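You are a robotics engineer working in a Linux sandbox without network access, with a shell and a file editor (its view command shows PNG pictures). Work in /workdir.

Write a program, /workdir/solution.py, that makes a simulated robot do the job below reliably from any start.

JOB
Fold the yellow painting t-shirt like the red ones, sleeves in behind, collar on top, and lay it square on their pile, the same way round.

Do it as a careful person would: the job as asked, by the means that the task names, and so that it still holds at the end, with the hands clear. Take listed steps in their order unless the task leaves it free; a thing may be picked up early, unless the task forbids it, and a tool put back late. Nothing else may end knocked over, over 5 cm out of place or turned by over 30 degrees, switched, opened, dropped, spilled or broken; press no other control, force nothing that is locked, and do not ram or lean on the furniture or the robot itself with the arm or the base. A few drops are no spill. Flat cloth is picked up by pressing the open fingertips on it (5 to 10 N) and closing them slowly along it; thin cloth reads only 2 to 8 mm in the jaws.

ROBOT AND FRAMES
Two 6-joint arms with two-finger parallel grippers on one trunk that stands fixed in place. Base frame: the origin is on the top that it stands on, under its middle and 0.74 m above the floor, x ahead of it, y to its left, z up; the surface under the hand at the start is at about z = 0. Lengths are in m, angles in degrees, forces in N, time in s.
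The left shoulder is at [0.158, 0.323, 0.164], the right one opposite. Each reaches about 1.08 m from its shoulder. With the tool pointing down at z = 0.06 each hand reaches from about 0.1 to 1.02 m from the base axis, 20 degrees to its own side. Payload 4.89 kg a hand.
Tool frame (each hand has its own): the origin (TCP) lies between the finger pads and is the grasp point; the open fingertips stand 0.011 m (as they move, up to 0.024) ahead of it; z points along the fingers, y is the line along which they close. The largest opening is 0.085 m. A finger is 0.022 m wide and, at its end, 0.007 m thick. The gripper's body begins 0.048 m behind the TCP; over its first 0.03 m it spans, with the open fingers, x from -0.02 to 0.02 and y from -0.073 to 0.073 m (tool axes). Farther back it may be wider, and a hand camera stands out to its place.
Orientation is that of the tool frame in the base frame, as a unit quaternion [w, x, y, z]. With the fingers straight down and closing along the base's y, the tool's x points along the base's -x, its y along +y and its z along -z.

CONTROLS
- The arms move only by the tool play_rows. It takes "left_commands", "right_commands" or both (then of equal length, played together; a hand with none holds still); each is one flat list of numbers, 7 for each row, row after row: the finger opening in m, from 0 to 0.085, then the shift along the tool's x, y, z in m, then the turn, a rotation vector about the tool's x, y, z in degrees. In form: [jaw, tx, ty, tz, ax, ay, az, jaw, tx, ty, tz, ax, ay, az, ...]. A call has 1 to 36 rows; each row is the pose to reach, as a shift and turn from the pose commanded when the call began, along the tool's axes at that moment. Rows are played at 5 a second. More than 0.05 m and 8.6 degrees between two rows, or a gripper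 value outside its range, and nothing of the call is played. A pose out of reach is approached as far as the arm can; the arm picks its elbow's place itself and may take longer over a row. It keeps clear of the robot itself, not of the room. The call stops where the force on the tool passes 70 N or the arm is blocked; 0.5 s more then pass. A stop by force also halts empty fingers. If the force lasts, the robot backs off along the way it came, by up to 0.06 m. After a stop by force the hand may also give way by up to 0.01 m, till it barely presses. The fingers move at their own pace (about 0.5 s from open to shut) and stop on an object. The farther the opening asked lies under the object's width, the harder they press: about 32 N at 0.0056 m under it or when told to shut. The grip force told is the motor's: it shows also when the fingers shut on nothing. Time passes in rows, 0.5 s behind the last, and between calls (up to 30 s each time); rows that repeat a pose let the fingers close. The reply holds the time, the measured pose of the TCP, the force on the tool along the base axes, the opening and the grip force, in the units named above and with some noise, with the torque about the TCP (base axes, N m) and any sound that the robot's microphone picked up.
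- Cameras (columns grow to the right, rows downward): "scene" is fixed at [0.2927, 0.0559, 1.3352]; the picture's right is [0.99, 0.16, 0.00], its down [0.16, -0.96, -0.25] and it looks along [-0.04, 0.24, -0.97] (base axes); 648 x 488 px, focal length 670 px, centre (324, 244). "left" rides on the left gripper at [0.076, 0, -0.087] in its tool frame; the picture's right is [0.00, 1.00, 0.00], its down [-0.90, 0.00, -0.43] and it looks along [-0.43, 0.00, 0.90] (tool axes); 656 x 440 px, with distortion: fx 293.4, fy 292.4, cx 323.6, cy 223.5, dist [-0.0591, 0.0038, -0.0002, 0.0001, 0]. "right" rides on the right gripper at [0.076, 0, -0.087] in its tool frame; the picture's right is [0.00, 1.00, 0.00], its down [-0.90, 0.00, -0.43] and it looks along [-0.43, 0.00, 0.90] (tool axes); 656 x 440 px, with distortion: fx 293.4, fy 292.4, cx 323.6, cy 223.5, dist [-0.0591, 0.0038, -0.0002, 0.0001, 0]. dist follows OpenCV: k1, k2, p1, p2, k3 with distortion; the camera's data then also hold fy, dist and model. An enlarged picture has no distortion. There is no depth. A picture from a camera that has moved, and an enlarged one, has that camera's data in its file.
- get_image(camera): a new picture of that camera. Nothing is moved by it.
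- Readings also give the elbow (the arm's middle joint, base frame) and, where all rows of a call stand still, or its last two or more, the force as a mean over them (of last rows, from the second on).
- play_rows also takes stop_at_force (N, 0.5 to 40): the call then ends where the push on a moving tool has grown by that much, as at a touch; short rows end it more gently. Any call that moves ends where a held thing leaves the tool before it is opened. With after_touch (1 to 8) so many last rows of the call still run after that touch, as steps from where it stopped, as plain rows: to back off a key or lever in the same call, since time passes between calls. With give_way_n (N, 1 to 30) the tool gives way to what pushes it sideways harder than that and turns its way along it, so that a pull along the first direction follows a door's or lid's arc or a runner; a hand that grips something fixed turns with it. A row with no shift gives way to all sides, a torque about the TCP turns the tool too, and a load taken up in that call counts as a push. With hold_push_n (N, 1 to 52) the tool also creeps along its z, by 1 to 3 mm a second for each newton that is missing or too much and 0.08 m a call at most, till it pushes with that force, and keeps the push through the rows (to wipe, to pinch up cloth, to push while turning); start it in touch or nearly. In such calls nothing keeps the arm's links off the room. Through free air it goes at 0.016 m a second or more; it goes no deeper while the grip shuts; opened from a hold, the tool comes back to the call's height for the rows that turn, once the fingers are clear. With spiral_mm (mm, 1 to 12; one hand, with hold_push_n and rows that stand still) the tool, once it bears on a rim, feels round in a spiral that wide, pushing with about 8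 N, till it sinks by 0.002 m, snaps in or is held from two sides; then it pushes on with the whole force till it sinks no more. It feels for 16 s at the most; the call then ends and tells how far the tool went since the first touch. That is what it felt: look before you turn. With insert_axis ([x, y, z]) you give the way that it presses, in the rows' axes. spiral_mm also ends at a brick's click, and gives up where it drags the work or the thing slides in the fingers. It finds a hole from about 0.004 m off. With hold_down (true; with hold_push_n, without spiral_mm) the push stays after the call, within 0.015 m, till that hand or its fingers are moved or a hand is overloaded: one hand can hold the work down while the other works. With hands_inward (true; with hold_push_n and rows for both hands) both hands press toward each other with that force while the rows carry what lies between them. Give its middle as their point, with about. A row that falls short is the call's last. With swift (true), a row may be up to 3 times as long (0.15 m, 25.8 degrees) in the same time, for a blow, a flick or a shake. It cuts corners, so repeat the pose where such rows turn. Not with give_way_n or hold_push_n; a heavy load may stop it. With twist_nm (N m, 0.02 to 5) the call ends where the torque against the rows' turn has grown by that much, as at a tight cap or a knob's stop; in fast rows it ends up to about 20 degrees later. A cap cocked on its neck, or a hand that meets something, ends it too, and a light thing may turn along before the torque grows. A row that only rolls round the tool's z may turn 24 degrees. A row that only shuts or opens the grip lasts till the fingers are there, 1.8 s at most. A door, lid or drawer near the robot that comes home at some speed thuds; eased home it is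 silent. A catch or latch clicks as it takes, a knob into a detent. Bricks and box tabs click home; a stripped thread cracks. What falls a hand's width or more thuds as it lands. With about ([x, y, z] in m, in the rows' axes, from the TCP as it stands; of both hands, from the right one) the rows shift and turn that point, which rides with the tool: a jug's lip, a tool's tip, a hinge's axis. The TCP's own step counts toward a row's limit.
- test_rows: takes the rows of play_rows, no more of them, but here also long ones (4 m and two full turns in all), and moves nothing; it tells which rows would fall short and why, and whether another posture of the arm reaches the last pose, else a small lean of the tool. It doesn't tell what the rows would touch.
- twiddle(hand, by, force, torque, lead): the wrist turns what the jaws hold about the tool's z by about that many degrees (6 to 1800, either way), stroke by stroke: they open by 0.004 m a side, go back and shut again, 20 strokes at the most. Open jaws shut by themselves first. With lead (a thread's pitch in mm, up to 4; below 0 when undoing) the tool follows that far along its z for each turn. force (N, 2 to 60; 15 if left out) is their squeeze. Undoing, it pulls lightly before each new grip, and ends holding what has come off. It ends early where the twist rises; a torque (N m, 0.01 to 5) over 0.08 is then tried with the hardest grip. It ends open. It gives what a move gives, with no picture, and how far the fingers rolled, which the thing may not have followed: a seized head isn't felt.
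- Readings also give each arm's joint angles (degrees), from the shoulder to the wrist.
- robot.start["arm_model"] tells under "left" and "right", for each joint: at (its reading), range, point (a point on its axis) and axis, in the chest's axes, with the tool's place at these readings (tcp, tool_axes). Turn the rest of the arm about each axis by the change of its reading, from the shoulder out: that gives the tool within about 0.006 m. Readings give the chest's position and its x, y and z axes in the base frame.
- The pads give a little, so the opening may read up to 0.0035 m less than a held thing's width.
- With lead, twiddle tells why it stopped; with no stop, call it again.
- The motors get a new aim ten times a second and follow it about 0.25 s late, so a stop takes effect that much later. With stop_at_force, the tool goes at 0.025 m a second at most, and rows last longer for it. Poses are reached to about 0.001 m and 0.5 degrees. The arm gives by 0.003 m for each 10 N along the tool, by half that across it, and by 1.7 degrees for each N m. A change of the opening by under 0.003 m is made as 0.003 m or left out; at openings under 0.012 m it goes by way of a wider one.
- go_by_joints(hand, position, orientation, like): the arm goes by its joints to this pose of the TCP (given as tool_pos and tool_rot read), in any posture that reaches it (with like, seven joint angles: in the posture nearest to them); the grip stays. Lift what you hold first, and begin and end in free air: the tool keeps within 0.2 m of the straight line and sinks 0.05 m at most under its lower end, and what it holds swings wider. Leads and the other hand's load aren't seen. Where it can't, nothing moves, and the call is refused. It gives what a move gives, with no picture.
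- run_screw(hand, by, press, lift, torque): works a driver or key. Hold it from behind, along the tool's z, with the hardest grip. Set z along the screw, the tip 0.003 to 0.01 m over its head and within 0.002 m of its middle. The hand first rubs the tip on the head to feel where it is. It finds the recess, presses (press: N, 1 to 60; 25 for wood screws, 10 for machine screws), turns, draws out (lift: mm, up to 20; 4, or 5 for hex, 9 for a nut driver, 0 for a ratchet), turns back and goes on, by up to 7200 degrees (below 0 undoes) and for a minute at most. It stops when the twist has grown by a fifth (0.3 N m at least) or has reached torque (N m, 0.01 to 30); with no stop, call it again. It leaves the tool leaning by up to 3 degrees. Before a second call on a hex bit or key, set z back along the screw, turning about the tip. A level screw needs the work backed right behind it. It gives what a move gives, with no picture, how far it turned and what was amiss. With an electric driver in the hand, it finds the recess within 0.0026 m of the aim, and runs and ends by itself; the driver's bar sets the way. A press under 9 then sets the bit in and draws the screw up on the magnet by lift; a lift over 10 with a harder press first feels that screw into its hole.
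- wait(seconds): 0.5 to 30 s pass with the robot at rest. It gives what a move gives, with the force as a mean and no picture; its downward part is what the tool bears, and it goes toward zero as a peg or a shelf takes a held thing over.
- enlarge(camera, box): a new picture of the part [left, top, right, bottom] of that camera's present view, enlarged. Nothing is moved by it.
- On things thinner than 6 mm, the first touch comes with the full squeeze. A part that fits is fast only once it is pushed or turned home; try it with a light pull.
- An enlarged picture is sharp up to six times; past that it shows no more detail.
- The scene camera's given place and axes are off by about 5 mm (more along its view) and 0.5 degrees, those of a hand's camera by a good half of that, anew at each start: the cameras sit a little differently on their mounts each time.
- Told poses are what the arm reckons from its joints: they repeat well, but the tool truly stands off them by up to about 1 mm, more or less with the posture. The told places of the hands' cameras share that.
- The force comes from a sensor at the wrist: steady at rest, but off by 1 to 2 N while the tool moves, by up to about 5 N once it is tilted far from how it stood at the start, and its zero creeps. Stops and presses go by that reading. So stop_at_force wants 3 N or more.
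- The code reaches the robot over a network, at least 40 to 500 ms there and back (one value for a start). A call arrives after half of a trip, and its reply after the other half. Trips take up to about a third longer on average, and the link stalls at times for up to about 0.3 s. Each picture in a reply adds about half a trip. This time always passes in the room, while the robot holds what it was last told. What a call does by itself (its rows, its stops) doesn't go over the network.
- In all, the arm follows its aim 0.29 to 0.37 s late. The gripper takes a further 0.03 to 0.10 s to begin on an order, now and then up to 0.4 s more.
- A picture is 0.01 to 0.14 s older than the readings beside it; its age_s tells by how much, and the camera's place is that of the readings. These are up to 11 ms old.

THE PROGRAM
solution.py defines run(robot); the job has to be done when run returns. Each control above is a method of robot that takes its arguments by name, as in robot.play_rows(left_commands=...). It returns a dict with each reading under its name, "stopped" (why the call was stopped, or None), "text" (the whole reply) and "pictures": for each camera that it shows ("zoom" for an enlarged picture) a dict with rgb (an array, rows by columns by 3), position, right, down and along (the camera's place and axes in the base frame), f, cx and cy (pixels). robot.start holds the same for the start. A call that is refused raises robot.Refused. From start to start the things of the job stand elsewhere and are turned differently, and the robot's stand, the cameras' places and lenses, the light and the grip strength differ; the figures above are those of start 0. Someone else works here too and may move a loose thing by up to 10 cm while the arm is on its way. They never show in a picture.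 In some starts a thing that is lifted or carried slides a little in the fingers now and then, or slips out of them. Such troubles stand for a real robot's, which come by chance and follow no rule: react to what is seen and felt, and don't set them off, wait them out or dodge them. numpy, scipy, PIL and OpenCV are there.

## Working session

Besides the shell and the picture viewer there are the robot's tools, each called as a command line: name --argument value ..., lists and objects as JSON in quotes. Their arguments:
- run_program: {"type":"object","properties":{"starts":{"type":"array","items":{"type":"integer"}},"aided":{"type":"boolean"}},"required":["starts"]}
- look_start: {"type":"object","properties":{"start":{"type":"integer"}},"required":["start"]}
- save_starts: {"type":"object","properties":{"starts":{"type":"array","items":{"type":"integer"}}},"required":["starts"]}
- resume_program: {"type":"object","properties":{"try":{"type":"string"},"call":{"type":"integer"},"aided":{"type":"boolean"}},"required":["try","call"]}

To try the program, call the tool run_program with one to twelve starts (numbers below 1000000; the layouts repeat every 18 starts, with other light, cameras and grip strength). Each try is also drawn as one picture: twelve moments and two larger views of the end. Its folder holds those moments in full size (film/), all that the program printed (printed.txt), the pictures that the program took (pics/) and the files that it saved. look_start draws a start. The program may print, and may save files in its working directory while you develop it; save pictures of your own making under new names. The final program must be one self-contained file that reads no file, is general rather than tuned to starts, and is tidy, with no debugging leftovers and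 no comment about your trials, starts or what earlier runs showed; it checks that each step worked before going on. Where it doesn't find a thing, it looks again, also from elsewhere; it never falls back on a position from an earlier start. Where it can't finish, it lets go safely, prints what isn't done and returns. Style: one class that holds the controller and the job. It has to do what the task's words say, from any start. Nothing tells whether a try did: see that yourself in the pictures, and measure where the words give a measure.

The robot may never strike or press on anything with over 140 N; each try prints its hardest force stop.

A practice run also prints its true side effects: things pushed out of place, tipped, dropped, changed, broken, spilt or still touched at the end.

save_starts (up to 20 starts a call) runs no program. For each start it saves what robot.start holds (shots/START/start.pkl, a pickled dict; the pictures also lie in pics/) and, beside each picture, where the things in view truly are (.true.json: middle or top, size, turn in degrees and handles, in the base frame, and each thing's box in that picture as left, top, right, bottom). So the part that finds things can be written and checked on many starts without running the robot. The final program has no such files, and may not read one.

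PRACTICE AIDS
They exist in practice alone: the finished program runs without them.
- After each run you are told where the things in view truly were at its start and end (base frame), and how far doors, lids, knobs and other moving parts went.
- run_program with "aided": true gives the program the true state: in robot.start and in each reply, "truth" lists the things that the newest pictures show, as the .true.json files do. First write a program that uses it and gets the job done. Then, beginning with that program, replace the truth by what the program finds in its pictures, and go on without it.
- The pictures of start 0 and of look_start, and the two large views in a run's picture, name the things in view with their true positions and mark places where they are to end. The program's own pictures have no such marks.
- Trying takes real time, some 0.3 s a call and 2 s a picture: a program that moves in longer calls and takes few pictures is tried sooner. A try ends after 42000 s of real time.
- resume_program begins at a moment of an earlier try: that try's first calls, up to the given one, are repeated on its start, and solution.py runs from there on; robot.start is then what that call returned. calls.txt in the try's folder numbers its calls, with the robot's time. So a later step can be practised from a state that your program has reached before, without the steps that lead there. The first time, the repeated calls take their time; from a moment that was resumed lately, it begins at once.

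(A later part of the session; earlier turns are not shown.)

```bash
cd /workdir/w; wc -l head.py motion.py motion2.py see.py cloth.py pile.py; cat fin.sh mk.sh; cat head.py motion.py
```

```text
  316 head.py
  168 motion.py
   86 motion2.py
  102 see.py
  273 cloth.py
  301 pile.py
 1246 total
#!/bin/bash
cd /workdir/w; cat head.py <(echo; echo) motion.py motion2.py see.py cloth.py pile.py | sed -e :a -e '/^\n*$/{$d;N;ba' -e '}' | cat - tail.py > ../solution.py; python3 -m py_compile ../solution.py
#!/bin/bash
cd /workdir/w; cat head.py <(echo; echo) motion.py motion2.py see.py cloth.py pile.py shim.py $1 > ../solution.py; python3 -m py_compile ../solution.py
"""Fold the yellow t-shirt like the red ones and lay it square on their pile.

The shirt is opened out by its corners, laid face down, folded in at the sides and up from the
hem. Both hands then lift it by that last fold and lay it on the pile, which brings the collar
out on top. A pile that the two hands cannot work over is slid closer first and back afterwards.

A hand's pose is [x, y, z, yaw, lean x, lean y, jaw]: the place of its shut fingertips, its turn
about the vertical, the way and angle by which its body leans from the upright, and its opening.
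A step maps hands to poses, and a route is a list of steps. A frame is [x, y, angle] on the table.
"""
import itertools

import cv2
import numpy as np
from scipy.ndimage import distance_transform_edt
from scipy.optimize import least_squares
from scipy.spatial import cKDTree
from scipy.spatial.transform import Rotation

LEFT, RIGHT = HANDS = (0, 1)
NAME = ("left", "right")
SIDE = (1, -1)
X, Y = np.eye(2)

OPEN = 0.085
TIP = 0.024                                  # from the TCP to the shut fingertips
CAMERA = np.array([0.076, 0.0, -0.087])      # in the tool frame
FIELD = 0.42                                 # a hand camera's clear view: radius per height
DOWN = np.diag([-1.0, 1.0, -1.0])
ROW_SHIFT, ROW_TURN, CALL_ROWS = 0.049, 8.4, 36
TABLE_DEPTH = 0.794                          # from the wall to the open edge
TRAVEL_HEIGHT, HOVER_HEIGHT = 0.13, 0.08
WORK_SPOT = np.array([0.34, 0.0])
MOVES, MISHAPS = 60, 10                      # the most moves of an attempt, and mishaps in a row
TOLERANCES = 0.75, 0.8, 0.85, 0.92, 1.0      # of each attempt, as a share of what a neat fold allows

VIEW_ORIGIN, VIEW_CELLS, CELL = np.array([-0.06, -0.9]), (450, 900), 0.002

LENGTH, WIDTH, PILE_HEIGHT = 0.229, 0.189, 0.042     # of a folded shirt and of the pile
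UNSEEN = np.array([[0.008, 0.004], [0, 0.004]])      # what its outline leaves out on each of its sides


def mirrored(*edges):
    """Points along the given edges (from, to, count) and along their mirror images."""
    half = np.vstack([np.linspace(*edge) for edge in edges])
    return np.vstack([half, half * [1, -1]])


# Outlines from the middle of the hem toward the collar: of the flat shirt without its sleeves, and
# with its sides folded in. That of a folded shirt is from its middle toward its fold.
FLAT_SHAPE = mirrored(((0, 0.01), (0, 0.14), 8), ((0.02, 0.1515), (0.21, 0.1515), 12),
                      ((0.378, 0.13), (0.415, 0.06), 7), ((0.419, 0.03), (0.415, 0.01), 2))
STRIP_SHAPE = mirrored(((0, 0.01), (0, 0.075), 6), ((0.02, 0.087), (0.36, 0.086), 18),
                       ((0.419, 0.03), (0.415, 0.01), 2))
PILE_SHAPE = mirrored(((0.111, 0.005), (0.108, 0.065), 7), ((0.09, 0.083), (-0.07, 0.088), 12),
                      ((-0.086, 0.075), (-0.1, 0.048), 3), ((-0.095, 0.035), (-0.09, 0.005), 3))


def unit(vector):
    return vector / np.linalg.norm(vector, axis=-1, keepdims=True)


def heading(angle):
    return np.array([np.cos(np.radians(angle)), np.sin(np.radians(angle))])


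def bearing(vector):
    return np.degrees(np.arctan2(vector[1], vector[0]))


def nearest_turn(angle, to):
    return (angle - to + 180) % 360 - 180 + to


def axes(frame):
    return np.array([heading(frame[2]), heading(frame[2] + 90)])


def to_table(frame, points):
    return frame[:2] + np.asarray(points) @ axes(frame)


def to_frame(frame, points):
    return (points - frame[:2]) @ axes(frame).T


def pose(place, height, yaw, lean=(0, 0), jaw=0.0):
    return np.array([*place, height, yaw, *lean, jaw], float)


def shifted(start, by=(0, 0), rise=0.0, lean=(0, 0), jaw=None):
    return pose(start[:2] + by, start[2] + rise, start[3], start[4:6] + lean,
                start[6] if jaw is None else jaw)


def at_height(start, height):
    return shifted(start, rise=height - start[2])


def span_of(step):
    return np.linalg.norm((step[LEFT] - step[RIGHT])[:2])


def easy_yaw(hand, yaw):
    """The same turn, counted so that it lies within the range of this hand's last joint."""
    return nearest_turn(yaw, -35 * SIDE[hand])


def touching_height(grip, jaw):
    """The height of a leaning pose at which the lowest corner of a finger is on the table."""
    pitch, roll = np.radians(np.abs(axes((0, 0, grip[3])) @ grip[4:6]))
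    return 0.0105 * pitch + (jaw / 2 + 0.007) * roll


def tool_frames(poses):
    """TCP positions and tool orientations for an array of poses."""
    tilt = Rotation.from_rotvec(np.c_[-poses[:, 5], poses[:, 4], 0 * poses[:, 4]], degrees=True)
    turns = (tilt * Rotation.from_euler("z", poses[:, 3:4], degrees=True)).as_matrix() @ DOWN
    return poses[:, :3] - TIP * turns[:, :, 2], turns


def running_turns(turns):
    """Rotation vectors for a series of turns, which run on past half a turn without a jump."""
    vectors = Rotation.from_matrix(turns).as_rotvec(degrees=True)
    for last, vector in zip(vectors, vectors[1:]):
        if np.linalg.norm(vector - last) > 180:
            vector -= 360 * unit(vector)
    return vectors


def arm_sizes(model, chest):
    """The base point and the link lengths of an arm, from the robot's own description."""
    point, axis = np.array(model["point"]), unit(np.array(model["axis"]) + 1e-12)
    across = unit(point[1] - point[0])
    return dict(base=point[0] + chest, shoulder=(point[1] - point[0]) @ across,
                upper=np.linalg.norm(np.cross(point[3] - point[1], across)),
                fore=np.linalg.norm(np.cross(point[4] - point[3], across)),
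                offset=(point[5] - point[0]) @ across, wrist=abs((point[6] - point[5]) @ axis[5]),
                hand=abs((model["tcp"] - point[5]) @ axis[6]))


def top_view(picture, height):
    """The picture as the level plane at that height would look from straight above."""
    cells = np.indices(VIEW_CELLS).transpose(1, 2, 0) * CELL + VIEW_ORIGIN
    rays = np.dstack([cells, np.full(VIEW_CELLS, height)]) - picture["position"]
    depth = np.maximum(rays @ picture["along"], 1e-3)
    u, v = rays @ picture["right"] / depth, rays @ picture["down"] / depth
    radius2 = np.minimum(u * u + v * v, 4)
    dist = picture.get("dist")
    k1, k2 = (0, 0) if dist is None else dist[:2]
    scale = 1 + radius2 * (k1 + radius2 * k2)
    column = picture["cx"] - 0.5 + picture["f"] * u * scale
    row = picture["cy"] - 0.5 + picture.get("fy", picture["f"]) * v * scale
    maps = [np.clip(m, -9, 9999).astype(np.float32) for m in (column, row)]
    view = cv2.remap(np.ascontiguousarray(picture["rgb"]), *maps, cv2.INTER_LINEAR)
    return cv2.GaussianBlur(view.astype(np.float32), (0, 0), 0.8) + 4


def yellow(view):
    r, g, b = view.transpose(2, 0, 1)
    return (np.log(g / b) > 0.58) & (r > g) & (g > 25)


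def red(view):
    r, g, _ = view.transpose(2, 0, 1)
    return (np.log(r / g) > 0.45) & ~yellow(view) & (r > 25)


def paint(view):
    r, g, b = view.transpose(2, 0, 1)
    return ((b > g) | (g > 1.1 * r)) & (view.max(axis=2) > 50)


def far_edge(views):
    """The x at which the wooden top ends ahead, where its warm colour drops along a whole line."""
    drops = 0
    for view in views:
        warmth, lit = np.log(view[..., 0] / view[..., 2]), view.min(axis=2) > 30
        drops += np.clip(np.where(lit[:-4] & lit[4:], warmth[:-4] - warmth[4:], 0), 0, 0.3).sum(axis=1)
    x = VIEW_ORIGIN[0] + CELL * np.arange(2, VIEW_CELLS[0] - 2)
    return x[np.argmax(drops * (x > 0.45))]


def area(outline):
    return cv2.contourArea(outline.astype(np.float32))


def middle(outline):
    moments = cv2.moments((1000 * outline).astype(np.float32))
    return np.array([moments["m10"], moments["m01"]]) / moments["m00"] / 1000


def outline_of(mask, least=0.006):
    """The outline of the largest patch on the table, or None if none has the least area."""
    mask = cv2.morphologyEx(mask.astype(np.uint8), cv2.MORPH_CLOSE, np.ones((3, 3), np.uint8))
    contours = cv2.findContours(mask, cv2.RETR_EXTERNAL, cv2.CHAIN_APPROX_NONE)[0]
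    outlines = [VIEW_ORIGIN + CELL * contour[:, 0, ::-1] for contour in contours]
    outlines = [o for o in outlines if area(o) > least and middle(o)[0] < 0.62]
    return max(outlines, key=area, default=None)


def inside(outline):
    """The cells of a top view that lie within the outline."""
    cells = np.round((outline - VIEW_ORIGIN) / CELL).astype(np.int32)[:, ::-1]
    return cv2.fillPoly(np.zeros(VIEW_CELLS, np.uint8), [cells], 1) > 0


def sample(image, places):
    """The values of a top view at these places."""
    cells = np.round((places - VIEW_ORIGIN) / CELL).astype(int)
    return image[tuple(np.clip(cells, 0, np.subtract(VIEW_CELLS, 1)).T)]


def fit(shape, outline, frame):
    """The frame near the given one in which the shape lies best on the outline, and its gaps."""
    tree = cKDTree(outline)

    def gaps(trial):
        return tree.query(to_table(trial, shape))[0]

    for scale in (0.03, 0.006):
        frame = least_squares(gaps, frame, loss="cauchy", f_scale=scale, x_scale=[1, 1, 250]).x
    return frame, gaps(frame)


def extreme(outline, direction):
    return outline[np.argmax(outline @ direction)]


def around(outline, point, radius):
    """The places within the outline that lie within the radius of the point."""
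    places = VIEW_ORIGIN + CELL * np.argwhere(inside(outline))
    return places[np.linalg.norm(places - point, axis=1) < radius]


def tips_of(outline):
    """The points at which the cloth sticks out, those with the least cloth about them first."""
    hull = cv2.convexHull(outline.astype(np.float32))[:, 0].astype(float)
    tips = []
    for tip in sorted(hull, key=lambda point: len(around(outline, point, 0.12))):
        if all(np.linalg.norm(tip - other) > 0.05 for other in tips):
            tips.append(tip)
    return tips


def far_hem(outline):
    """The left and right corner of a hem that lies on the far side, or None if none lies so."""
    far = outline[outline[:, 0] > outline[:, 0].max() - 0.14]
    corners = np.array([extreme(far, (1, 0.6 * side)) + extreme(far, (1, 1.2 * side)) for side in SIDE]) / 2
    across = corners[LEFT] - corners[RIGHT]
    frame = np.array([*corners.mean(axis=0), bearing(across) + 90])
    half = np.linalg.norm(across) / 2
    shape = mirrored(((0, 0), (0, half), 8), ((0.015, half), (0.1, half), 5))
    gap, lopsided = (cKDTree(outline).query(to_table(frame, points))[0].mean()
                     for points in (shape, to_frame(frame, outline) * [1, -1]))
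    return corners if 0.122 < half < 0.16 and gap < 0.018 and lopsided < 0.03 else None


def collar_of(outline, direction):
    """The middle between the two tips of the collar, at the shirt's end in that direction."""
    hull = cv2.approxPolyDP(cv2.convexHull(outline.astype(np.float32)), 0.003, True)[:, 0]
    sides = np.roll(hull, -1, axis=0) - hull
    return extreme((hull + sides / 2)[np.linalg.norm(sides, axis=1) > 0.07], direction)


def centre_line(outline, frame, offset):
    """The frame, turned to run through the collar and at the offset from the middle of the body."""
    along, across = to_frame(frame, outline).T
    marks = [to_frame(frame, collar_of(outline, axes(frame)[0]))]
    for level in np.linspace(0.05, 0.21, 8):
        row = across[np.abs(along - level) < 0.006]
        marks.append((level, (row.max() + row.min()) / 2 + offset))
    slope, start = np.polyfit(*np.transpose(marks), 1)
    return np.array([*to_table(frame, (0, start)), frame[2] + np.degrees(slope)])


def overhang(outline, frame):
    """How far the outline reaches past the four sides of a folded shirt in that frame."""
    local = to_frame(frame, outline)
    return np.array([-local.min(axis=0), local.max(axis=0)]) - [LENGTH / 2, WIDTH / 2]


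def sticking_out(outline):
    """How far any narrow part of the outline stands out from its body."""
    core = distance_transform_edt(inside(outline)) * CELL > 0.02
    return sample(distance_transform_edt(~core), outline).max() * CELL - 0.02


def unfilled(outline):
    """The share of the least rectangle about the outline that lies outside it."""
    return 1 - area(outline) / np.prod(cv2.minAreaRect(outline.astype(np.float32))[1])


def with_paint(view, outline):
    """The outline without the notches that paint marks cut into it."""
    hull = inside(cv2.convexHull(outline.astype(np.float32))[:, 0])
    marks = distance_transform_edt(~(hull & (paint(view) | red(view)))) < 4
    return outline_of(inside(outline) | (hull & marks))


def painted(view, outline):
    """Whether the paint marks of the shirt's front show within the outline."""
    within = distance_transform_edt(inside(outline)) > 4
    return (within & paint(view)).sum() * CELL ** 2 > 0.0003


def swing(start, end, rise):
    """Poses along the arc on which an edge of the cloth is turned over."""
    start = shifted(start, jaw=0)
    return [shifted(start + share * (end - start), rise=rise * height)
            for share, height in ((0.08, 0.35), (0.28, 0.8), (0.5, 1), (0.72, 0.8), (0.92, 0.35), (1, 0))]


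def together(paths):
    """The route on which each hand follows its own list of poses."""
    return [dict(zip(paths, poses)) for poses in zip(*paths.values())]
class ShirtFolder:
    """The controller of the two arms and the job that they do."""

    def __init__(self, robot):
        self.robot = robot
        self.state = robot.start
        self.arms = [arm_sizes(robot.start["arm_model"][name], robot.start["chest position"])
                     for name in NAME]
        self.at = np.array([self.measured(hand, easy_yaw(hand, 0), OPEN) for hand in HANDS])
        self.holding = set()
        self.squint = np.zeros((2, 2))                   # the angle by which each hand's camera looks aside
        self.edge = far_edge(top_view(picture, 0) for picture in robot.start["pictures"].values())
        self.facing = 1 if self.edge < 0.65 else -1      # the way along x from the wall across the table
        self.lies = "heaped"      # how the shirt was last put down
        self.trails = 0
        self.spreads = 0          # since it was last trailed
        self.misses = 0           # since it was last caught
        self.shirt = WORK_SPOT    # where the shirt is looked for first
        self.pile = None          # the pile's frame as last seen
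        self.home = None          # its frame before it was slid
        self.aim = -0.004 * Y     # the offset, in the pile's frame, at which the hands lay the shirt

    # The arms

    @property
    def walls(self):
        """The least and the greatest x that the arms may reach."""
        return (self.edge - TABLE_DEPTH, np.inf) if self.facing > 0 else (-np.inf, self.edge)

    def read(self, hand, what):
        return np.array(self.state[f"{NAME[hand]}_{what}"], float)

    def measured(self, hand, yaw, jaw):
        """The pose that the hand reports, with its yaw counted near the given one."""
        turn = Rotation.from_quat(np.roll(self.read(hand, "tool_rot"), -1)).as_matrix()
        along = turn[:, 2]
        lean = -along[:2] * np.degrees(np.arccos(min(1, -along[2]))) / (np.hypot(*along[:2]) + 1e-9)
        leaned = tool_frames(pose((0, 0), 0, 0, lean)[None])[1][0]
        yaw = nearest_turn(-bearing(leaned.T @ turn[:, 0]), yaw)
        return np.array([*(self.read(hand, "tool_pos") + TIP * along), yaw, *lean, jaw])

    def links(self, hand, poses):
        """The arm at these poses: its parts as rows of balls (x, y, z, radius), how far back its
        elbow stands, and whether its joints reach."""
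        arm = self.arms[hand]
        tcp, turns = tool_frames(poses)
        along = turns[:, :, 2]
        wrist = tcp - arm["hand"] * along
        x, y = (wrist - arm["base"])[:, :2].T
        slew = np.arctan2(y, x) + SIDE[hand] * np.arcsin(np.minimum(1, arm["offset"] / np.hypot(x, y)))
        ahead = np.c_[np.cos(slew), np.sin(slew), 0 * slew]
        aside = np.c_[np.sin(slew), -np.cos(slew), 0 * slew]
        out, across = unit(np.cross(aside, along)), SIDE[hand] * aside
        bend = wrist - arm["wrist"] * out
        forward, up = ((bend - arm["base"]) * ahead).sum(1), (bend - arm["base"])[:, 2]
        span = np.hypot(forward, up)
        cosine = (arm["upper"] ** 2 + span ** 2 - arm["fore"] ** 2) / (2 * arm["upper"] * span)
        slope = (np.arctan2(up, forward) + np.arccos(np.clip(cosine, -1, 1)))[:, None]
        base = arm["base"] + 0 * wrist
        elbow = base + arm["upper"] * (np.cos(slope) * ahead + np.sin(slope) * [0, 0, 1])
        shoulder, cuff = arm["shoulder"] * across, bend - arm["offset"] * across
        camera = tcp + turns @ CAMERA

        def balls(*parts):
            rows = [np.linspace(np.c_[a, radius + 0 * x], np.c_[b, radius + 0 * x], count, axis=1)
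                    for a, b, radius, count in parts]
            return np.concatenate(rows, axis=1)

        roll = np.degrees(np.arctan2((np.cross(out, turns[:, :, 0]) * along).sum(1),
                                     -(out * turns[:, :, 0]).sum(1)))
        roll = nearest_turn(roll, poses[:, 3] - np.degrees(slew))
        return dict(
            root=balls((base * [1, 1, 0.3], base, 0.07, 3),
                       (base + shoulder / 2, base + shoulder * 1.15, 0.06, 3),
                       (base + shoulder, elbow + shoulder, 0.05, 9)),
            arm=balls((elbow, elbow + shoulder, 0.06, 4), (elbow, cuff, 0.04, 9)),
            wrist=balls((cuff, bend, 0.045, 4), (bend, wrist, 0.045, 3)),
            hand=balls((wrist, tcp - 0.08 * along, 0.044, 5), (camera, camera, 0.025, 1),
                       (tcp - 0.04 * along, tcp, 0.02, 2)),
            rear=np.minimum(elbow[:, 0] - 0.053 * across[:, 0], elbow[:, 0] + 0.207 * across[:, 0])
            - 0.06 * np.abs(ahead[:, 0]),
            reaches=(np.hypot(x, y) > arm["offset"] + 0.03) & (span > 0.125)
            & (span < arm["upper"] + arm["fore"] - 0.012) & (np.abs(roll) < 170))

    @staticmethod
    def gap(first, second):
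        """The least distance between two sets of balls, for each row."""
        apart = np.linalg.norm(first[:, :, None, :3] - second[:, None, :, :3], axis=3)
        return (apart - first[:, :, None, 3] - second[:, None, :, 3]).min(axis=(1, 2))

    def room(self, rows, cloth=None):
        """The least room that the arms have in these rows: from each other, the trunk, the walls,
        the table and any hanging cloth. It is below zero where they cannot go."""
        arms = [self.links(hand, rows[:, hand]) for hand in HANDS]
        if not all(arm["reaches"].all() and arm["rear"].min() > self.walls[0] for arm in arms):
            return -1.0
        moving = [np.concatenate([arm["arm"], arm["wrist"], arm["hand"]], axis=1) for arm in arms]
        least = [self.gap(*moving) - 0.005]
        for hand, arm in enumerate(arms):
            x, y, z, radius = moving[hand].T
            least += [np.hypot(x, y) - radius - 0.05, self.walls[1] - x - radius, z - radius + 0.02,
                      self.gap(arm["wrist"], arm["root"][:, 3:]) - 0.044,
                      self.gap(arm["hand"], arm["root"]) - 0.04,
                      self.gap(moving[1 - hand], arm["root"]) - 0.035]
            if cloth is not None:
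                least.append(self.gap(np.concatenate([arm["root"], arm["arm"], arm["wrist"]], axis=1), cloth))
        return min(part.min() for part in least)

    def keep_off_wall(self, rows, ease):
        """The rows with each hand leaning forward by as much as keeps its elbow off the wall."""
        rows, index = rows.copy(), np.arange(len(rows))
        for hand in HANDS:
            extra = np.zeros(len(rows))
            for _ in range(20):
                leaning = rows[:, hand] + np.outer(extra, np.eye(7)[4])
                too_far = self.links(hand, leaning)["rear"] < self.walls[0] + 0.002
                if not too_far.any():
                    break
                extra += 2.5 * too_far
            rows[:, hand, 4] += (extra - ease * np.abs(index[:, None] - index)).max(axis=1)
        return rows

    @staticmethod
    def subdivide(start, rows, shift, turn):
        """Rows from start through the given ones, none farther than shift and turn from the last."""
        rows = np.array([start, *rows])
        tcp, turns = tool_frames(rows.reshape(-1, 7))
        tcp, turns = tcp.reshape(-1, 2, 3), turns.reshape(-1, 2, 3, 3)
        change = np.diff(rows, axis=0)
        angles = np.maximum(np.linalg.norm(change[..., 3:6], axis=2), np.degrees(np.arccos(np.clip(
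            (np.einsum("nhij,nhij->nh", turns[1:], turns[:-1]) - 1) / 2, -1, 1))))
        counts = np.maximum(np.linalg.norm(np.diff(tcp, axis=0), axis=2) / shift, angles / turn)
        result = []
        for first, last, count in zip(rows, rows[1:], np.ceil(counts.max(axis=1) + 1e-9).astype(int)):
            leg = np.linspace(first, last, count + 1)[1:]
            leg[..., 6] = last[:, 6]
            result.extend(leg)
        return np.array(result)

    def rows(self, route, shift=ROW_SHIFT, turn=ROW_TURN, start=None):
        """The poses of both hands along the route, row by row."""
        start = self.at if start is None else start
        corners = [start]
        for step in route:
            corners.append(np.array([step.get(hand, corners[-1][hand]) for hand in HANDS]))
        rows = self.subdivide(start, corners[1:], 0.95 * shift, 0.95 * turn)
        return self.subdivide(start, self.keep_off_wall(rows, turn / 2), shift, turn)

    def commands(self, rows):
        """The rows as the robot takes them, for the hands that have something to do."""
        busy = [hand for hand in HANDS if np.abs(rows[:, hand] - self.at[hand]).max() > 1e-6]
        commands = {}
        for hand in busy or HANDS:
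            tcp, turns = tool_frames(np.vstack([self.at[hand], rows[:, hand]]))
            table = np.c_[rows[:, hand, 6], (tcp[1:] - tcp[0]) @ turns[0],
                          running_turns(turns[0].T @ turns[1:])]
            commands[f"{NAME[hand]}_commands"] = table.ravel().tolist()
        return commands

    def allowed(self, route):
        """Whether the robot says that it can follow the route from here."""
        rows = self.rows(route, 0.3, 60)
        rows = rows[np.unique(np.linspace(0, len(rows) - 1, CALL_ROWS).round().astype(int))]
        try:
            return "fall short" not in self.robot.test_rows(**self.commands(rows))["text"]
        except self.robot.Refused:
            return False
```

```bash
cd /workdir/w; cat motion2.py see.py
```

```text
    def play(self, route, shift=ROW_SHIFT):
        """Move along the route. Raises RuntimeError where an arm is stopped or the cloth is lost."""
        rows = self.rows(route, shift)
        while len(rows):
            batch, rows = rows[:CALL_ROWS], rows[CALL_ROWS:]
            self.state = self.robot.play_rows(**self.commands(batch))
            self.at = batch[-1].copy()
            stopped = self.state["stopped"]
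            if stopped or self.error() > 0.015:
                apart = (batch - self.readings(batch[-1])) * [1, 1, 1, 0.005, 0.005, 0.005, 0]
                row = np.abs(apart).sum(axis=(1, 2)).argmin()
                self.at = self.readings(batch[row])
                if "left the tool" not in str(stopped):
                    raise RuntimeError(f"an arm did not get where it should ({stopped or 'it fell short'})")
                rest = [*batch[row + 1:], *rows]
                rows = self.subdivide(self.at, rest, shift, ROW_TURN) if rest else []
            if not all(self.has_cloth(hand) for hand in self.holding):
                raise RuntimeError("the shirt slipped out of a hand")

    def touch_down(self, route):
        """Move down along the route, but no farther than to a firm touch."""
        rows = self.rows(route, 0.012)
        self.state = self.robot.play_rows(**self.commands(rows), stop_at_force=15)
        self.at = self.readings(rows[-1]) if self.state["stopped"] else rows[-1].copy()

    def readings(self, near):
        return np.array([self.measured(hand, near[hand, 3], near[hand, 6]) for hand in HANDS])

    def error(self):
        return np.linalg.norm((self.readings(self.at) - self.at)[:, :3], axis=1).max()

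    def has_cloth(self, hand):
        return 0.001 < self.read(hand, "width") < 0.03

    def ways_to(self, goal):
        """Routes through free air to the poses of the goal, the simplest first."""
        def raised(step):
            return {hand: at_height(p, max(p[2], TRAVEL_HEIGHT)) for hand, p in step.items()}

        rest = {hand: pose((0.44, 0.3 * SIDE[hand]), 0.22, -70 * SIDE[hand], jaw=self.at[hand, 6])
                for hand in HANDS}
        up = raised({hand: shifted(p, 0.04 * (rest[hand] - p)[:2]) for hand, p in enumerate(self.at)})
        over = raised(goal)
        in_turn = [[{hand: p} for hand, p in order] for order in itertools.permutations(over.items())]
        for detour in ([], [rest], *([{hand: rest[hand]}] for hand in HANDS)):
            for across in ([over], *in_turn[:2 * len(goal) - 2]):
                route = [up, *detour, *across, {**up, **goal}]
                yield [step for step in route if step is not up or self.at[:, 2].min() < TRAVEL_HEIGHT]

    def within_reach(self, route):
        """Whether the model lets the arms follow the route, once they stand at its first step."""
        first = np.array([route[0].get(hand, self.at[hand]) for hand in HANDS])
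        start = self.keep_off_wall(first[None], 0)[0]
        return self.room(self.rows(route, 0.07, 20, start)) >= 0

    def plan(self, routes):
        """The first route that can be followed and a way to its first step, or None."""
        least = np.clip(self.room(self.at[None]) - 0.005, -0.03, 0)
        for route in routes:
            if self.within_reach(route):
                ways = (way for way in self.ways_to(route[0]) if self.room(self.rows(way, 0.07, 20)) >= least)
                for way in itertools.islice(ways, 2):
                    if self.allowed(way + route[1:]):
                        return route, way
        return None

    def reach(self, routes):
        """Go to the first step of the first route that can be followed; return it, or None."""
        route, way = self.plan(routes) or (None, None)
        if route:
            self.play(way)
            if self.error() > 0.0015:
                self.at = self.readings(self.at)
        return route

    def parking_places(self, hand):
        """Poses out of the other hand's way, the nearest to the work first."""
        side = SIDE[hand]
        for x, y, height, yaw in ((0.42, 0.42, 0.2, -70), (0.45, 0.65, 0.3, -30), (0.3, 0.82, 0.36, 0)):
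            yield pose((x, side * y), height, side * yaw, jaw=self.at[hand, 6])

    def alone(self, hand, route):
        """The route of one hand, once for each place at which the other hand can wait."""
        for parked in self.parking_places(1 - hand):
            yield [{hand: route[0], 1 - hand: parked}, *({hand: p} for p in route[1:])]

    # Seeing

    def picture(self, hand):
        """A picture from the hand's camera, whose place is corrected for the error of its mount."""
        picture = self.robot.get_image(camera=NAME[hand])["pictures"][NAME[hand]]
        error = picture["position"][2] * self.squint[hand] @ axes((0, 0, self.at[hand, 3]))
        return {**picture, "position": picture["position"] - np.append(error, 0)}

    def steady_picture(self, hand):
        self.robot.wait(seconds=0.5)
        return self.picture(hand)

    def views(self, hand, spot, radius, turns=(0, -40, 40, -80)):
        """Steps that put the hand's camera over the spot, with nothing of the arms in its way."""
        height = radius / FIELD
        cone = np.array([[[*(spot + share * radius * heading(angle)), (1 - share) * height, 0.01]
                          for share in (0.4, 0.6, 0.8) for angle in range(0, 360, 30)]])
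        for yaw in SIDE[hand] * np.array(turns):
            looking = pose((0, 0), 0, yaw, 11.5 * heading(yaw), OPEN)
            tcp, turns = tool_frames(looking[None])
            looking[:3] = [*spot, height] - tcp[0] - turns[0] @ CAMERA
            for route in self.alone(hand, [looking]):
                rows = self.keep_off_wall(np.array([[route[0][LEFT], route[0][RIGHT]]]), 0)
                if abs(rows[0, hand, 4] - looking[4]) < 6 and self.room(rows, cone) >= 0:
                    yield route

    def look(self, spot, radius):
        """A picture that shows the table within the radius of the spot, from as straight above
        as a hand can get."""
        near = RIGHT if spot[1] < -0.2 else LEFT
        for out, hand in itertools.product((0, 0.05, 0.1, 0.15), (near, 1 - near)):
            if self.reach(self.views(hand, spot + out * X, radius + out / 3)):
                return self.steady_picture(hand)
        raise RuntimeError("the arms find no way to look at the table")

    def calibrate(self):
        """Learn how far aside each hand's camera sees the shirt: half a turn reverses that error."""
        radius = 0.245
        for hand in (RIGHT, LEFT):
            outlines = [outline_of(yellow(top_view(self.steady_picture(hand), 0.006)))
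                        for turn in (-180, 0) if self.reach(self.views(hand, self.shirt, radius, [turn]))]
            places = [middle(outline) for outline in outlines if outline is not None]
            if len(places) == 2 and np.linalg.norm(places[1] - places[0]) < 0.028:
                self.squint[hand] += (places[1] - places[0]) / 2 * FIELD / radius
        return True

    def find(self, colour, spot, radius, height):
        """A top view and the outline in it of the thing of that colour, which is looked for at
        the spot and then all over the table."""
        for spot, size in ((spot, radius), *((WORK_SPOT + y * Y, 0.26) for y in (0, 0.45, -0.45))):
            for _ in range(3):
                view = top_view(self.look(spot, size), height)
                outline = outline_of(colour(view))
                if outline is None:
                    break
                centre = (outline.min(axis=0) + outline.max(axis=0)) / 2
                if np.linalg.norm(centre - spot) < 0.06 and size == radius:
                    return view, outline
                spot, size = centre, radius
        raise RuntimeError(f"nothing {colour.__name__} is to be seen on the table")

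    @property
    def level(self):
        """The height of what the shirt lies on."""
        return PILE_HEIGHT if self.lies == "on the pile" else 0.0

    def find_shirt(self, radius=0.245, thickness=0.006):
        view, outline = self.find(yellow, self.shirt, radius, self.level + thickness)
        self.shirt = (outline.min(axis=0) + outline.max(axis=0)) / 2
        return view, outline

    def shirt_frame(self, shape, outline):
        """The frame in which the shape lies on the shirt, or None if the shirt is not so shaped."""
        hem = extreme(outline, -self.facing * X)[0]
        frame, gaps = fit(shape, outline, np.array([hem, middle(outline)[1], bearing(self.facing * X)]))
        return frame if gaps.mean() < 0.011 and gaps.max() < 0.035 else None

    def find_pile(self, spot):
        """Measure the frame of the top red shirt: its middle, and the way from collar to fold."""
        ring = np.array([(-0.092, 0) + radius * heading(angle) for radius in np.arange(0.03, 0.065, 0.003)
                         for angle in range(-60, 61, 5)])
        for radius in (0.17, 0.22):
            view, outline = self.find(red, spot, radius, 0.034)
            creases = np.abs(cv2.Laplacian(cv2.GaussianBlur(np.log(view[..., 0]), (0, 0), 1), cv2.CV_32F))
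            spot, _, angle = cv2.minAreaRect(outline.astype(np.float32))
            fits = [fit(PILE_SHAPE, outline, np.array([*spot, angle + turn])) for turn in range(0, 360, 90)]
            scores = [sample(creases, to_table(frame, ring)).mean() / (gaps.mean() + 0.002)
                      for frame, gaps in fits]
            frame, gaps = fits[np.argmax(scores)]
            if gaps.mean() < 0.006:
                self.pile = frame
                return
            spot = middle(outline)
        raise RuntimeError("the red shirts do not show as a neat pile")

    def still_there(self, hand, place, outline):
        """Whether the hand's camera shows the cloth about the place as the outline has it."""
        spots = place + np.array([radius * heading(angle) for radius in (0.01, 0.02, 0.03, 0.04)
                                  for angle in range(0, 360, 15)])
        seen = yellow(top_view(self.picture(hand), self.level + 0.008))
        return (sample(seen, spots) != sample(inside(outline), spots)).mean() < 0.3 + 0.1 * self.misses
```

```bash
cd /workdir/w; cat cloth.py
```

```text
    # Handling cloth

    def pinch(self, grips, drifts):
        """Press the open fingertips on the cloth and shut them along it while they drift."""
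        before = {hand: self.read(hand, "wrist_force")[2] for hand in grips}
        opening = max(grip[6] for grip in grips.values())
        self.play([{hand: at_height(grip, self.level + 0.04) for hand, grip in grips.items()}])
        self.touch_down([{hand: at_height(self.at[hand], touching_height(self.at[hand], opening) - 0.0015)
                          for hand in grips}])
        least = 3.5 if self.misses else -np.inf      # fingers astride a narrow tip bear on nothing
        for _ in range(3):
            push = {hand: self.read(hand, "wrist_force")[2] - before[hand] for hand in grips}
            amiss = {hand: force - 7.5 for hand, force in push.items() if not least < force < 14}
            if not amiss:
                break
            self.play([{hand: shifted(self.at[hand], rise=0.0004 * amiss[hand]) for hand in amiss}])

        def shutting(hand, share, jaw):
            sinking = touching_height(self.at[hand], opening) - touching_height(self.at[hand], jaw)
            return shifted(self.at[hand], share * drifts[hand], 0.003 * share - sinking, jaw=jaw)

        jaws = [*np.arange(opening - 0.007, 0.0115, -0.007), 0, 0]
        self.play([{hand: shutting(hand, count / len(jaws), jaw) for hand in grips}
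                   for count, jaw in enumerate(jaws, 1)])
        return all(self.has_cloth(hand) for hand in grips)

    def meets_evenly(self, grips):
        """Whether the leaning that the wall asks for leaves both fingers of each hand low."""
        step = np.array([grips.get(hand, self.at[hand]) for hand in HANDS])
        extra = self.keep_off_wall(step[None], 0)[0] - step
        return all(abs(extra[hand, 4:6] @ heading(grip[3] + 90)) < 8 or grip[2] > 0
                   for hand, grip in grips.items())

    def take(self, routes, outline, drifts, purpose):
        """Pinch the cloth at the first step of the first route that can be followed, and return
        the rest of that route. Where the cloth is not there or not caught, return None."""
        def from_above(route):
            hover = {hand: at_height(p, max(p[2], HOVER_HEIGHT)) for hand, p in route[0].items()}
            return [hover, *route]

        route = self.reach(from_above(route) for route in routes if self.meets_evenly(route[0]))
        if not route:
            raise RuntimeError(f"the arms find no way to {purpose}")
        grips = {hand: p for hand, p in route[1].items() if p[2] < HOVER_HEIGHT}
        hand = min(grips)
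        if self.still_there(hand, grips[hand][:2], outline):
            if self.pinch(grips, drifts):
                self.holding, self.misses = set(grips), 0
                self.lies = "heaped" if self.level else self.lies
                return route[2:]
            self.let_go()
        self.misses += 1
        if self.misses % 3 == 0:
            raise RuntimeError(f"the fingers did not catch the cloth to {purpose}")
        return None

    @staticmethod
    def stroke(ends, onward, jaw=0.03):
        """A route that lets go at these poses and strokes the edge flat in the given direction."""
        moves = ((0.002, 0), (0.004, 0), (0.006, 0.001), (0.025, 0.005), (0.045, 0.01), (0.05, 0.05))
        return [{hand: shifted(end, by * onward, rise, jaw=jaw) for hand, end in ends.items()}
                for by, rise in moves]

    def release(self, route):
        self.holding = set()
        self.play(route)

    def let_go(self):
        """Open the shut hands where they are and draw them up."""
        shut = {hand: self.at[hand] for hand in HANDS if self.at[hand, 6] == 0}
        self.release(self.stroke(shut, 0 * X, 0.045))

    # Opening the shirt out

    def trailing(self, hand, yaw, turn):
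        """Poses that hang the shirt from the hand and drag it down across the table."""
        yaw = nearest_turn(bearing(self.facing * X) + turn, yaw)
        return [pose(WORK_SPOT + self.facing * y * Y, height, yaw)
                for y, height in (*[(0.17, 0.57)] * 5, (0.17, 0.4), (-0.23, 0.03), (-0.27, 0.011))]

    @staticmethod
    def tip_grips(hand, outline, tip):
        """The poses in which the hand can pinch across the tip, each with its turn from the cloth."""
        inward = unit(around(outline, tip, 0.045).mean(axis=0) - tip)
        place = tip + 0.02 * inward
        return [(pose(place, 0, easy_yaw(hand, bearing(inward) + turn), lean * inward, 0.04), turn)
                for lean in (0, 20, 35) for turn in (0, 180)]

    def trail(self, outline, tips):
        """Hang the shirt from the first of the tips that a hand can take, and lay it out long."""
        def routes():
            for tip in tips:
                near = LEFT if tip[1] > 0 else RIGHT
                for hand in (near, 1 - near):
                    for grip, turn in self.tip_grips(hand, outline, tip):
                        lifted = shifted(grip, 0.2 * (WORK_SPOT - tip), 0.2, jaw=0)
                        yield from self.alone(hand, [grip, lifted, *self.trailing(hand, grip[3], turn)])

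        route = self.take(routes(), outline, [0 * X] * 2, "lift the shirt")
        if route:
            self.lay_out(route)

    def lay_out(self, route):
        self.play(route)
        self.let_go()
        self.lies, self.shirt = "trailed", WORK_SPOT - 0.07 * self.facing * Y
        self.trails, self.spreads = self.trails + 1, 0

    def stretch(self, limit):
        """Draw the hands apart till the cloth between them is taut, and return their distance."""
        def pull():
            return self.read(RIGHT, "wrist_force")[1] - self.read(LEFT, "wrist_force")[1]

        slack, span = pull(), self.at[LEFT, 1] - self.at[RIGHT, 1]
        while span < limit - 0.002:
            step = min(limit / 24, limit - span)
            self.play([{hand: shifted(self.at[hand], SIDE[hand] * step / 2 * Y) for hand in HANDS}])
            span += step
            if pull() > slack + 2.5:
                return span - limit / 32
        return span

    def hang_and_lay(self, outline, choices, inward, limit, up, down, onward):
        """Take the shirt with both hands, stretch it at the end of the way up and lay it along
        the way down, both given as (x, height). True if the hands caught it."""
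        def level(way, span, yaws):
            return [{hand: pose((x, SIDE[hand] * span / 2), height, yaws[hand]) for hand in HANDS}
                    for x, height in way]

        def laying(span, yaws):
            route = level(down, span, yaws)
            return [*route, *self.stroke(route[-1], onward, 0.04)]

        def routes():
            for choice in choices:
                grips = {hand: grip for hand, (grip, _) in enumerate(choice)}
                yaws = [nearest_turn(turn - 90 * side, grip[3]) for side, (grip, turn) in zip(SIDE, choice)]
                span = min(span_of(grips), limit, 0.37)
                lifted = {hand: shifted(grip, rise=0.09, jaw=0) for hand, grip in grips.items()}
                yield [grips, lifted, *level([*up, up[-1]], span, yaws), *laying(limit, yaws)]

        route = self.take(routes(), outline, [0.009 * inward] * 2, "spread the shirt")
        if not route:
            return False
        self.play(route[:len(up) + 2])
        route = laying(self.stretch(limit), self.at[:, 3])
        self.play(route[:len(down)])
        self.release(route[len(down):])
        return True

    def spread(self, outline, direction):
        """Spread the shirt between its tip in that direction and the one farthest from it."""
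        first = extreme(outline, direction)
        second = outline[np.argmax(np.linalg.norm(outline - first, axis=1))]
        tips = sorted((first, second), key=lambda tip: -tip[1])
        choices = sorted(itertools.product(*(self.tip_grips(hand, outline, tips[hand]) for hand in HANDS)),
                         key=lambda choice: sum(np.hypot(*grip[4:6]) + turn / 20 for grip, turn in choice))
        out, end = min(0.64, self.edge + 0.08), min(0.235, self.edge - 0.302)
        up = (0.45, 0.28), (out, 0.4)
        down = (out - 0.01, 0.35), (out - 0.05, 0.265), (end + 0.11, 0.066), (end + 0.04, 0.016), (end, 0.011)
        if self.hang_and_lay(outline, choices, 0 * X, 0.46, up, down, 0 * X):
            self.lies, self.shirt = "spread", WORK_SPOT
            self.spreads += 1

    def lay_by_hem(self, outline, corners):
        """Hang the shirt from the corners of its hem and lay it flat, collar first."""
        across = unit(corners[LEFT] - corners[RIGHT])
        inward = heading(bearing(across) + 90)
        grips = [(pose(corners[hand] + 0.013 * inward - 0.016 * SIDE[hand] * across, 0,
                       easy_yaw(hand, bearing(-SIDE[hand] * across)), jaw=0.04), 0) for hand in HANDS]
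        end, onward = (max(0.14, self.edge - 0.39), -X) if self.facing > 0 else (self.edge - 0.1, 0 * X)
        way = [(end + self.facing * x, height) for x, height in (
            (0.315, 0.33), (0.425, 0.476), (0.475, 0.476), (0.425, 0.406), (0.275, 0.246), (0.135, 0.096),
            (0.055, 0.021), (0, 0.011))]
        if self.hang_and_lay(outline, [grips], inward, 0.284, way[:3], way[3:], onward):
            self.lies, self.shirt = "by the hem", np.array([end + 0.185 * self.facing, 0])

    def open_out(self):
        """Make the next move toward a shirt that lies flat and face down. True once it does."""
        if self.lies in ("on the pile", "trailed") and not self.return_pile():
            return False
        view, outline = self.find_shirt(0.17 if self.lies in ("heaped", "on the pile") else 0.245)
        tips, hem = tips_of(outline), far_hem(outline)
        if self.lies in ("by the hem", "askew"):
            face_up = painted(view, outline)
            if self.lies != "askew" and not face_up and self.shirt_frame(FLAT_SHAPE, outline) is not None:
                return True
            sleeve = extreme(outline, self.facing * np.array([0.5, 1 if face_up else -1]))
            self.trail(outline, [sleeve, *tips])
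        elif self.lies == "heaped":
            self.trail(outline, np.roll(tips, -(self.misses // 3), axis=0))
        elif self.lies == "on the pile":
            self.trail(outline, [to_table(self.pile, (along, 0.055 * side))
                                 for along in (-0.06, -0.02, 0.03, 0.08) for side in SIDE])
        elif self.lies == "trailed":
            self.spread(outline, self.facing * Y)
        elif hem is not None:
            self.lay_by_hem(outline, hem)
        elif area(outline) > 0.06 and self.spreads < 4:
            self.spread(outline, X)
        else:
            self.trail(outline, [extreme(outline, -self.facing * Y if self.trails % 2 else X), *tips])
        return False

    # Folding

    def fold(self, outline, choices, drifts, onward, purpose):
        """Turn an edge over. Each choice maps the hands to their grip, end pose and rise."""
        def routes():
            for choice in choices:
                arcs = together({hand: swing(shifted(grip, drifts[hand], 0.003), end, rise)
                                 for hand, (grip, end, rise) in choice.items()})
                grips = {hand: grip for hand, (grip, _, _) in choice.items()}
                yield [grips, *arcs, *self.stroke(arcs[-1], onward)]

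        route = self.take(routes(), outline, drifts, purpose)
        if route:
            self.play(route[:6])
            self.release(route[6:])
        return bool(route)

    def fold_side(self, side):
        """Fold one side, with its sleeve, onto the back: first side 1, then side -1."""
        outline = self.find_shirt()[1]
        frame = self.shirt_frame(FLAT_SHAPE[side * FLAT_SHAPE[:, 1] > -0.07], outline)
        if frame is None:
            raise RuntimeError("the shirt does not lie flat")
        frame = centre_line(outline, frame, 0.032 if side < 0 else 0)
        ahead, inward = axes(frame) * [[self.facing], [-side]]
        local = to_frame(frame, outline) * [1, side]
        edge = local[np.abs(local[:, 0] - 0.044) < 0.006, 1].max()
        upper = local[local[:, 0] > 0.26]
        level, cuff = upper[upper[:, 1] > upper[:, 1].max() - 0.012].mean(axis=0)
        moves = [(0.044, edge, 0.188 - edge, 0.015, 0.024, 0),
                 (level, cuff, 0.185 - cuff, 0.015 if side > 0 else 0.028, 0.55 * (cuff - 0.115), 20)]
        near = LEFT if inward[1] < 0 else RIGHT

        def choice(splay, *turns):
            result = {}
            for hand, turn, move in zip((near, 1 - near), turns, moves[::self.facing]):
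                along, start, end, height, rise, lean = move
                yaw, apart = easy_yaw(hand, bearing(ahead) + turn), splay * (hand != near) * ahead
                start, end = to_table(frame, [(along, side * (start - 0.005)), (along, side * end)])
                result[hand] = (pose(start, 0, yaw, apart, 0.04),
                                pose(end, height, yaw, apart + lean * inward), rise)
            return result

        choices = itertools.starmap(choice, itertools.product((0, 12, 24), (180, 0), (180, 0)))
        done = self.fold(outline, choices, [0.009 * inward] * 2, 0.8 * inward, "fold a side in")
        self.shirt = self.shirt + 0.05 * done * inward
        return done

    def fold_up(self):
        """Take the hem next to its two creases and fold it up onto the back."""
        outline = self.find_shirt()[1]
        frame = self.shirt_frame(STRIP_SHAPE, outline)
        if frame is None:
            raise RuntimeError("the sides are not folded in straight")
        onward, crease = axes(frame)[0], to_frame(frame, outline)[:, 0].max() - LENGTH + 0.006

        def choice(pitch, splay, lean):
            result = {}
            for hand, grip in self.edge_grips(frame, outline, splay, False).items():
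                along, across = to_frame(frame, grip[:2])
                end = to_table(frame, (2 * crease - along - 0.02, across))
                result[hand] = (shifted(grip, lean=pitch * onward),
                                pose(end, 0.03, grip[3], grip[4:6] + lean * onward), 0.115)
            return result

        choices = itertools.starmap(choice, itertools.product((0, 5), (0, 8), (20, 5)))
        done = self.fold(outline, choices, [0.016 * onward] * 2, 0.5 * onward, "fold the hem up")
        self.shirt = self.shirt + 0.1 * done * onward
        return done
```

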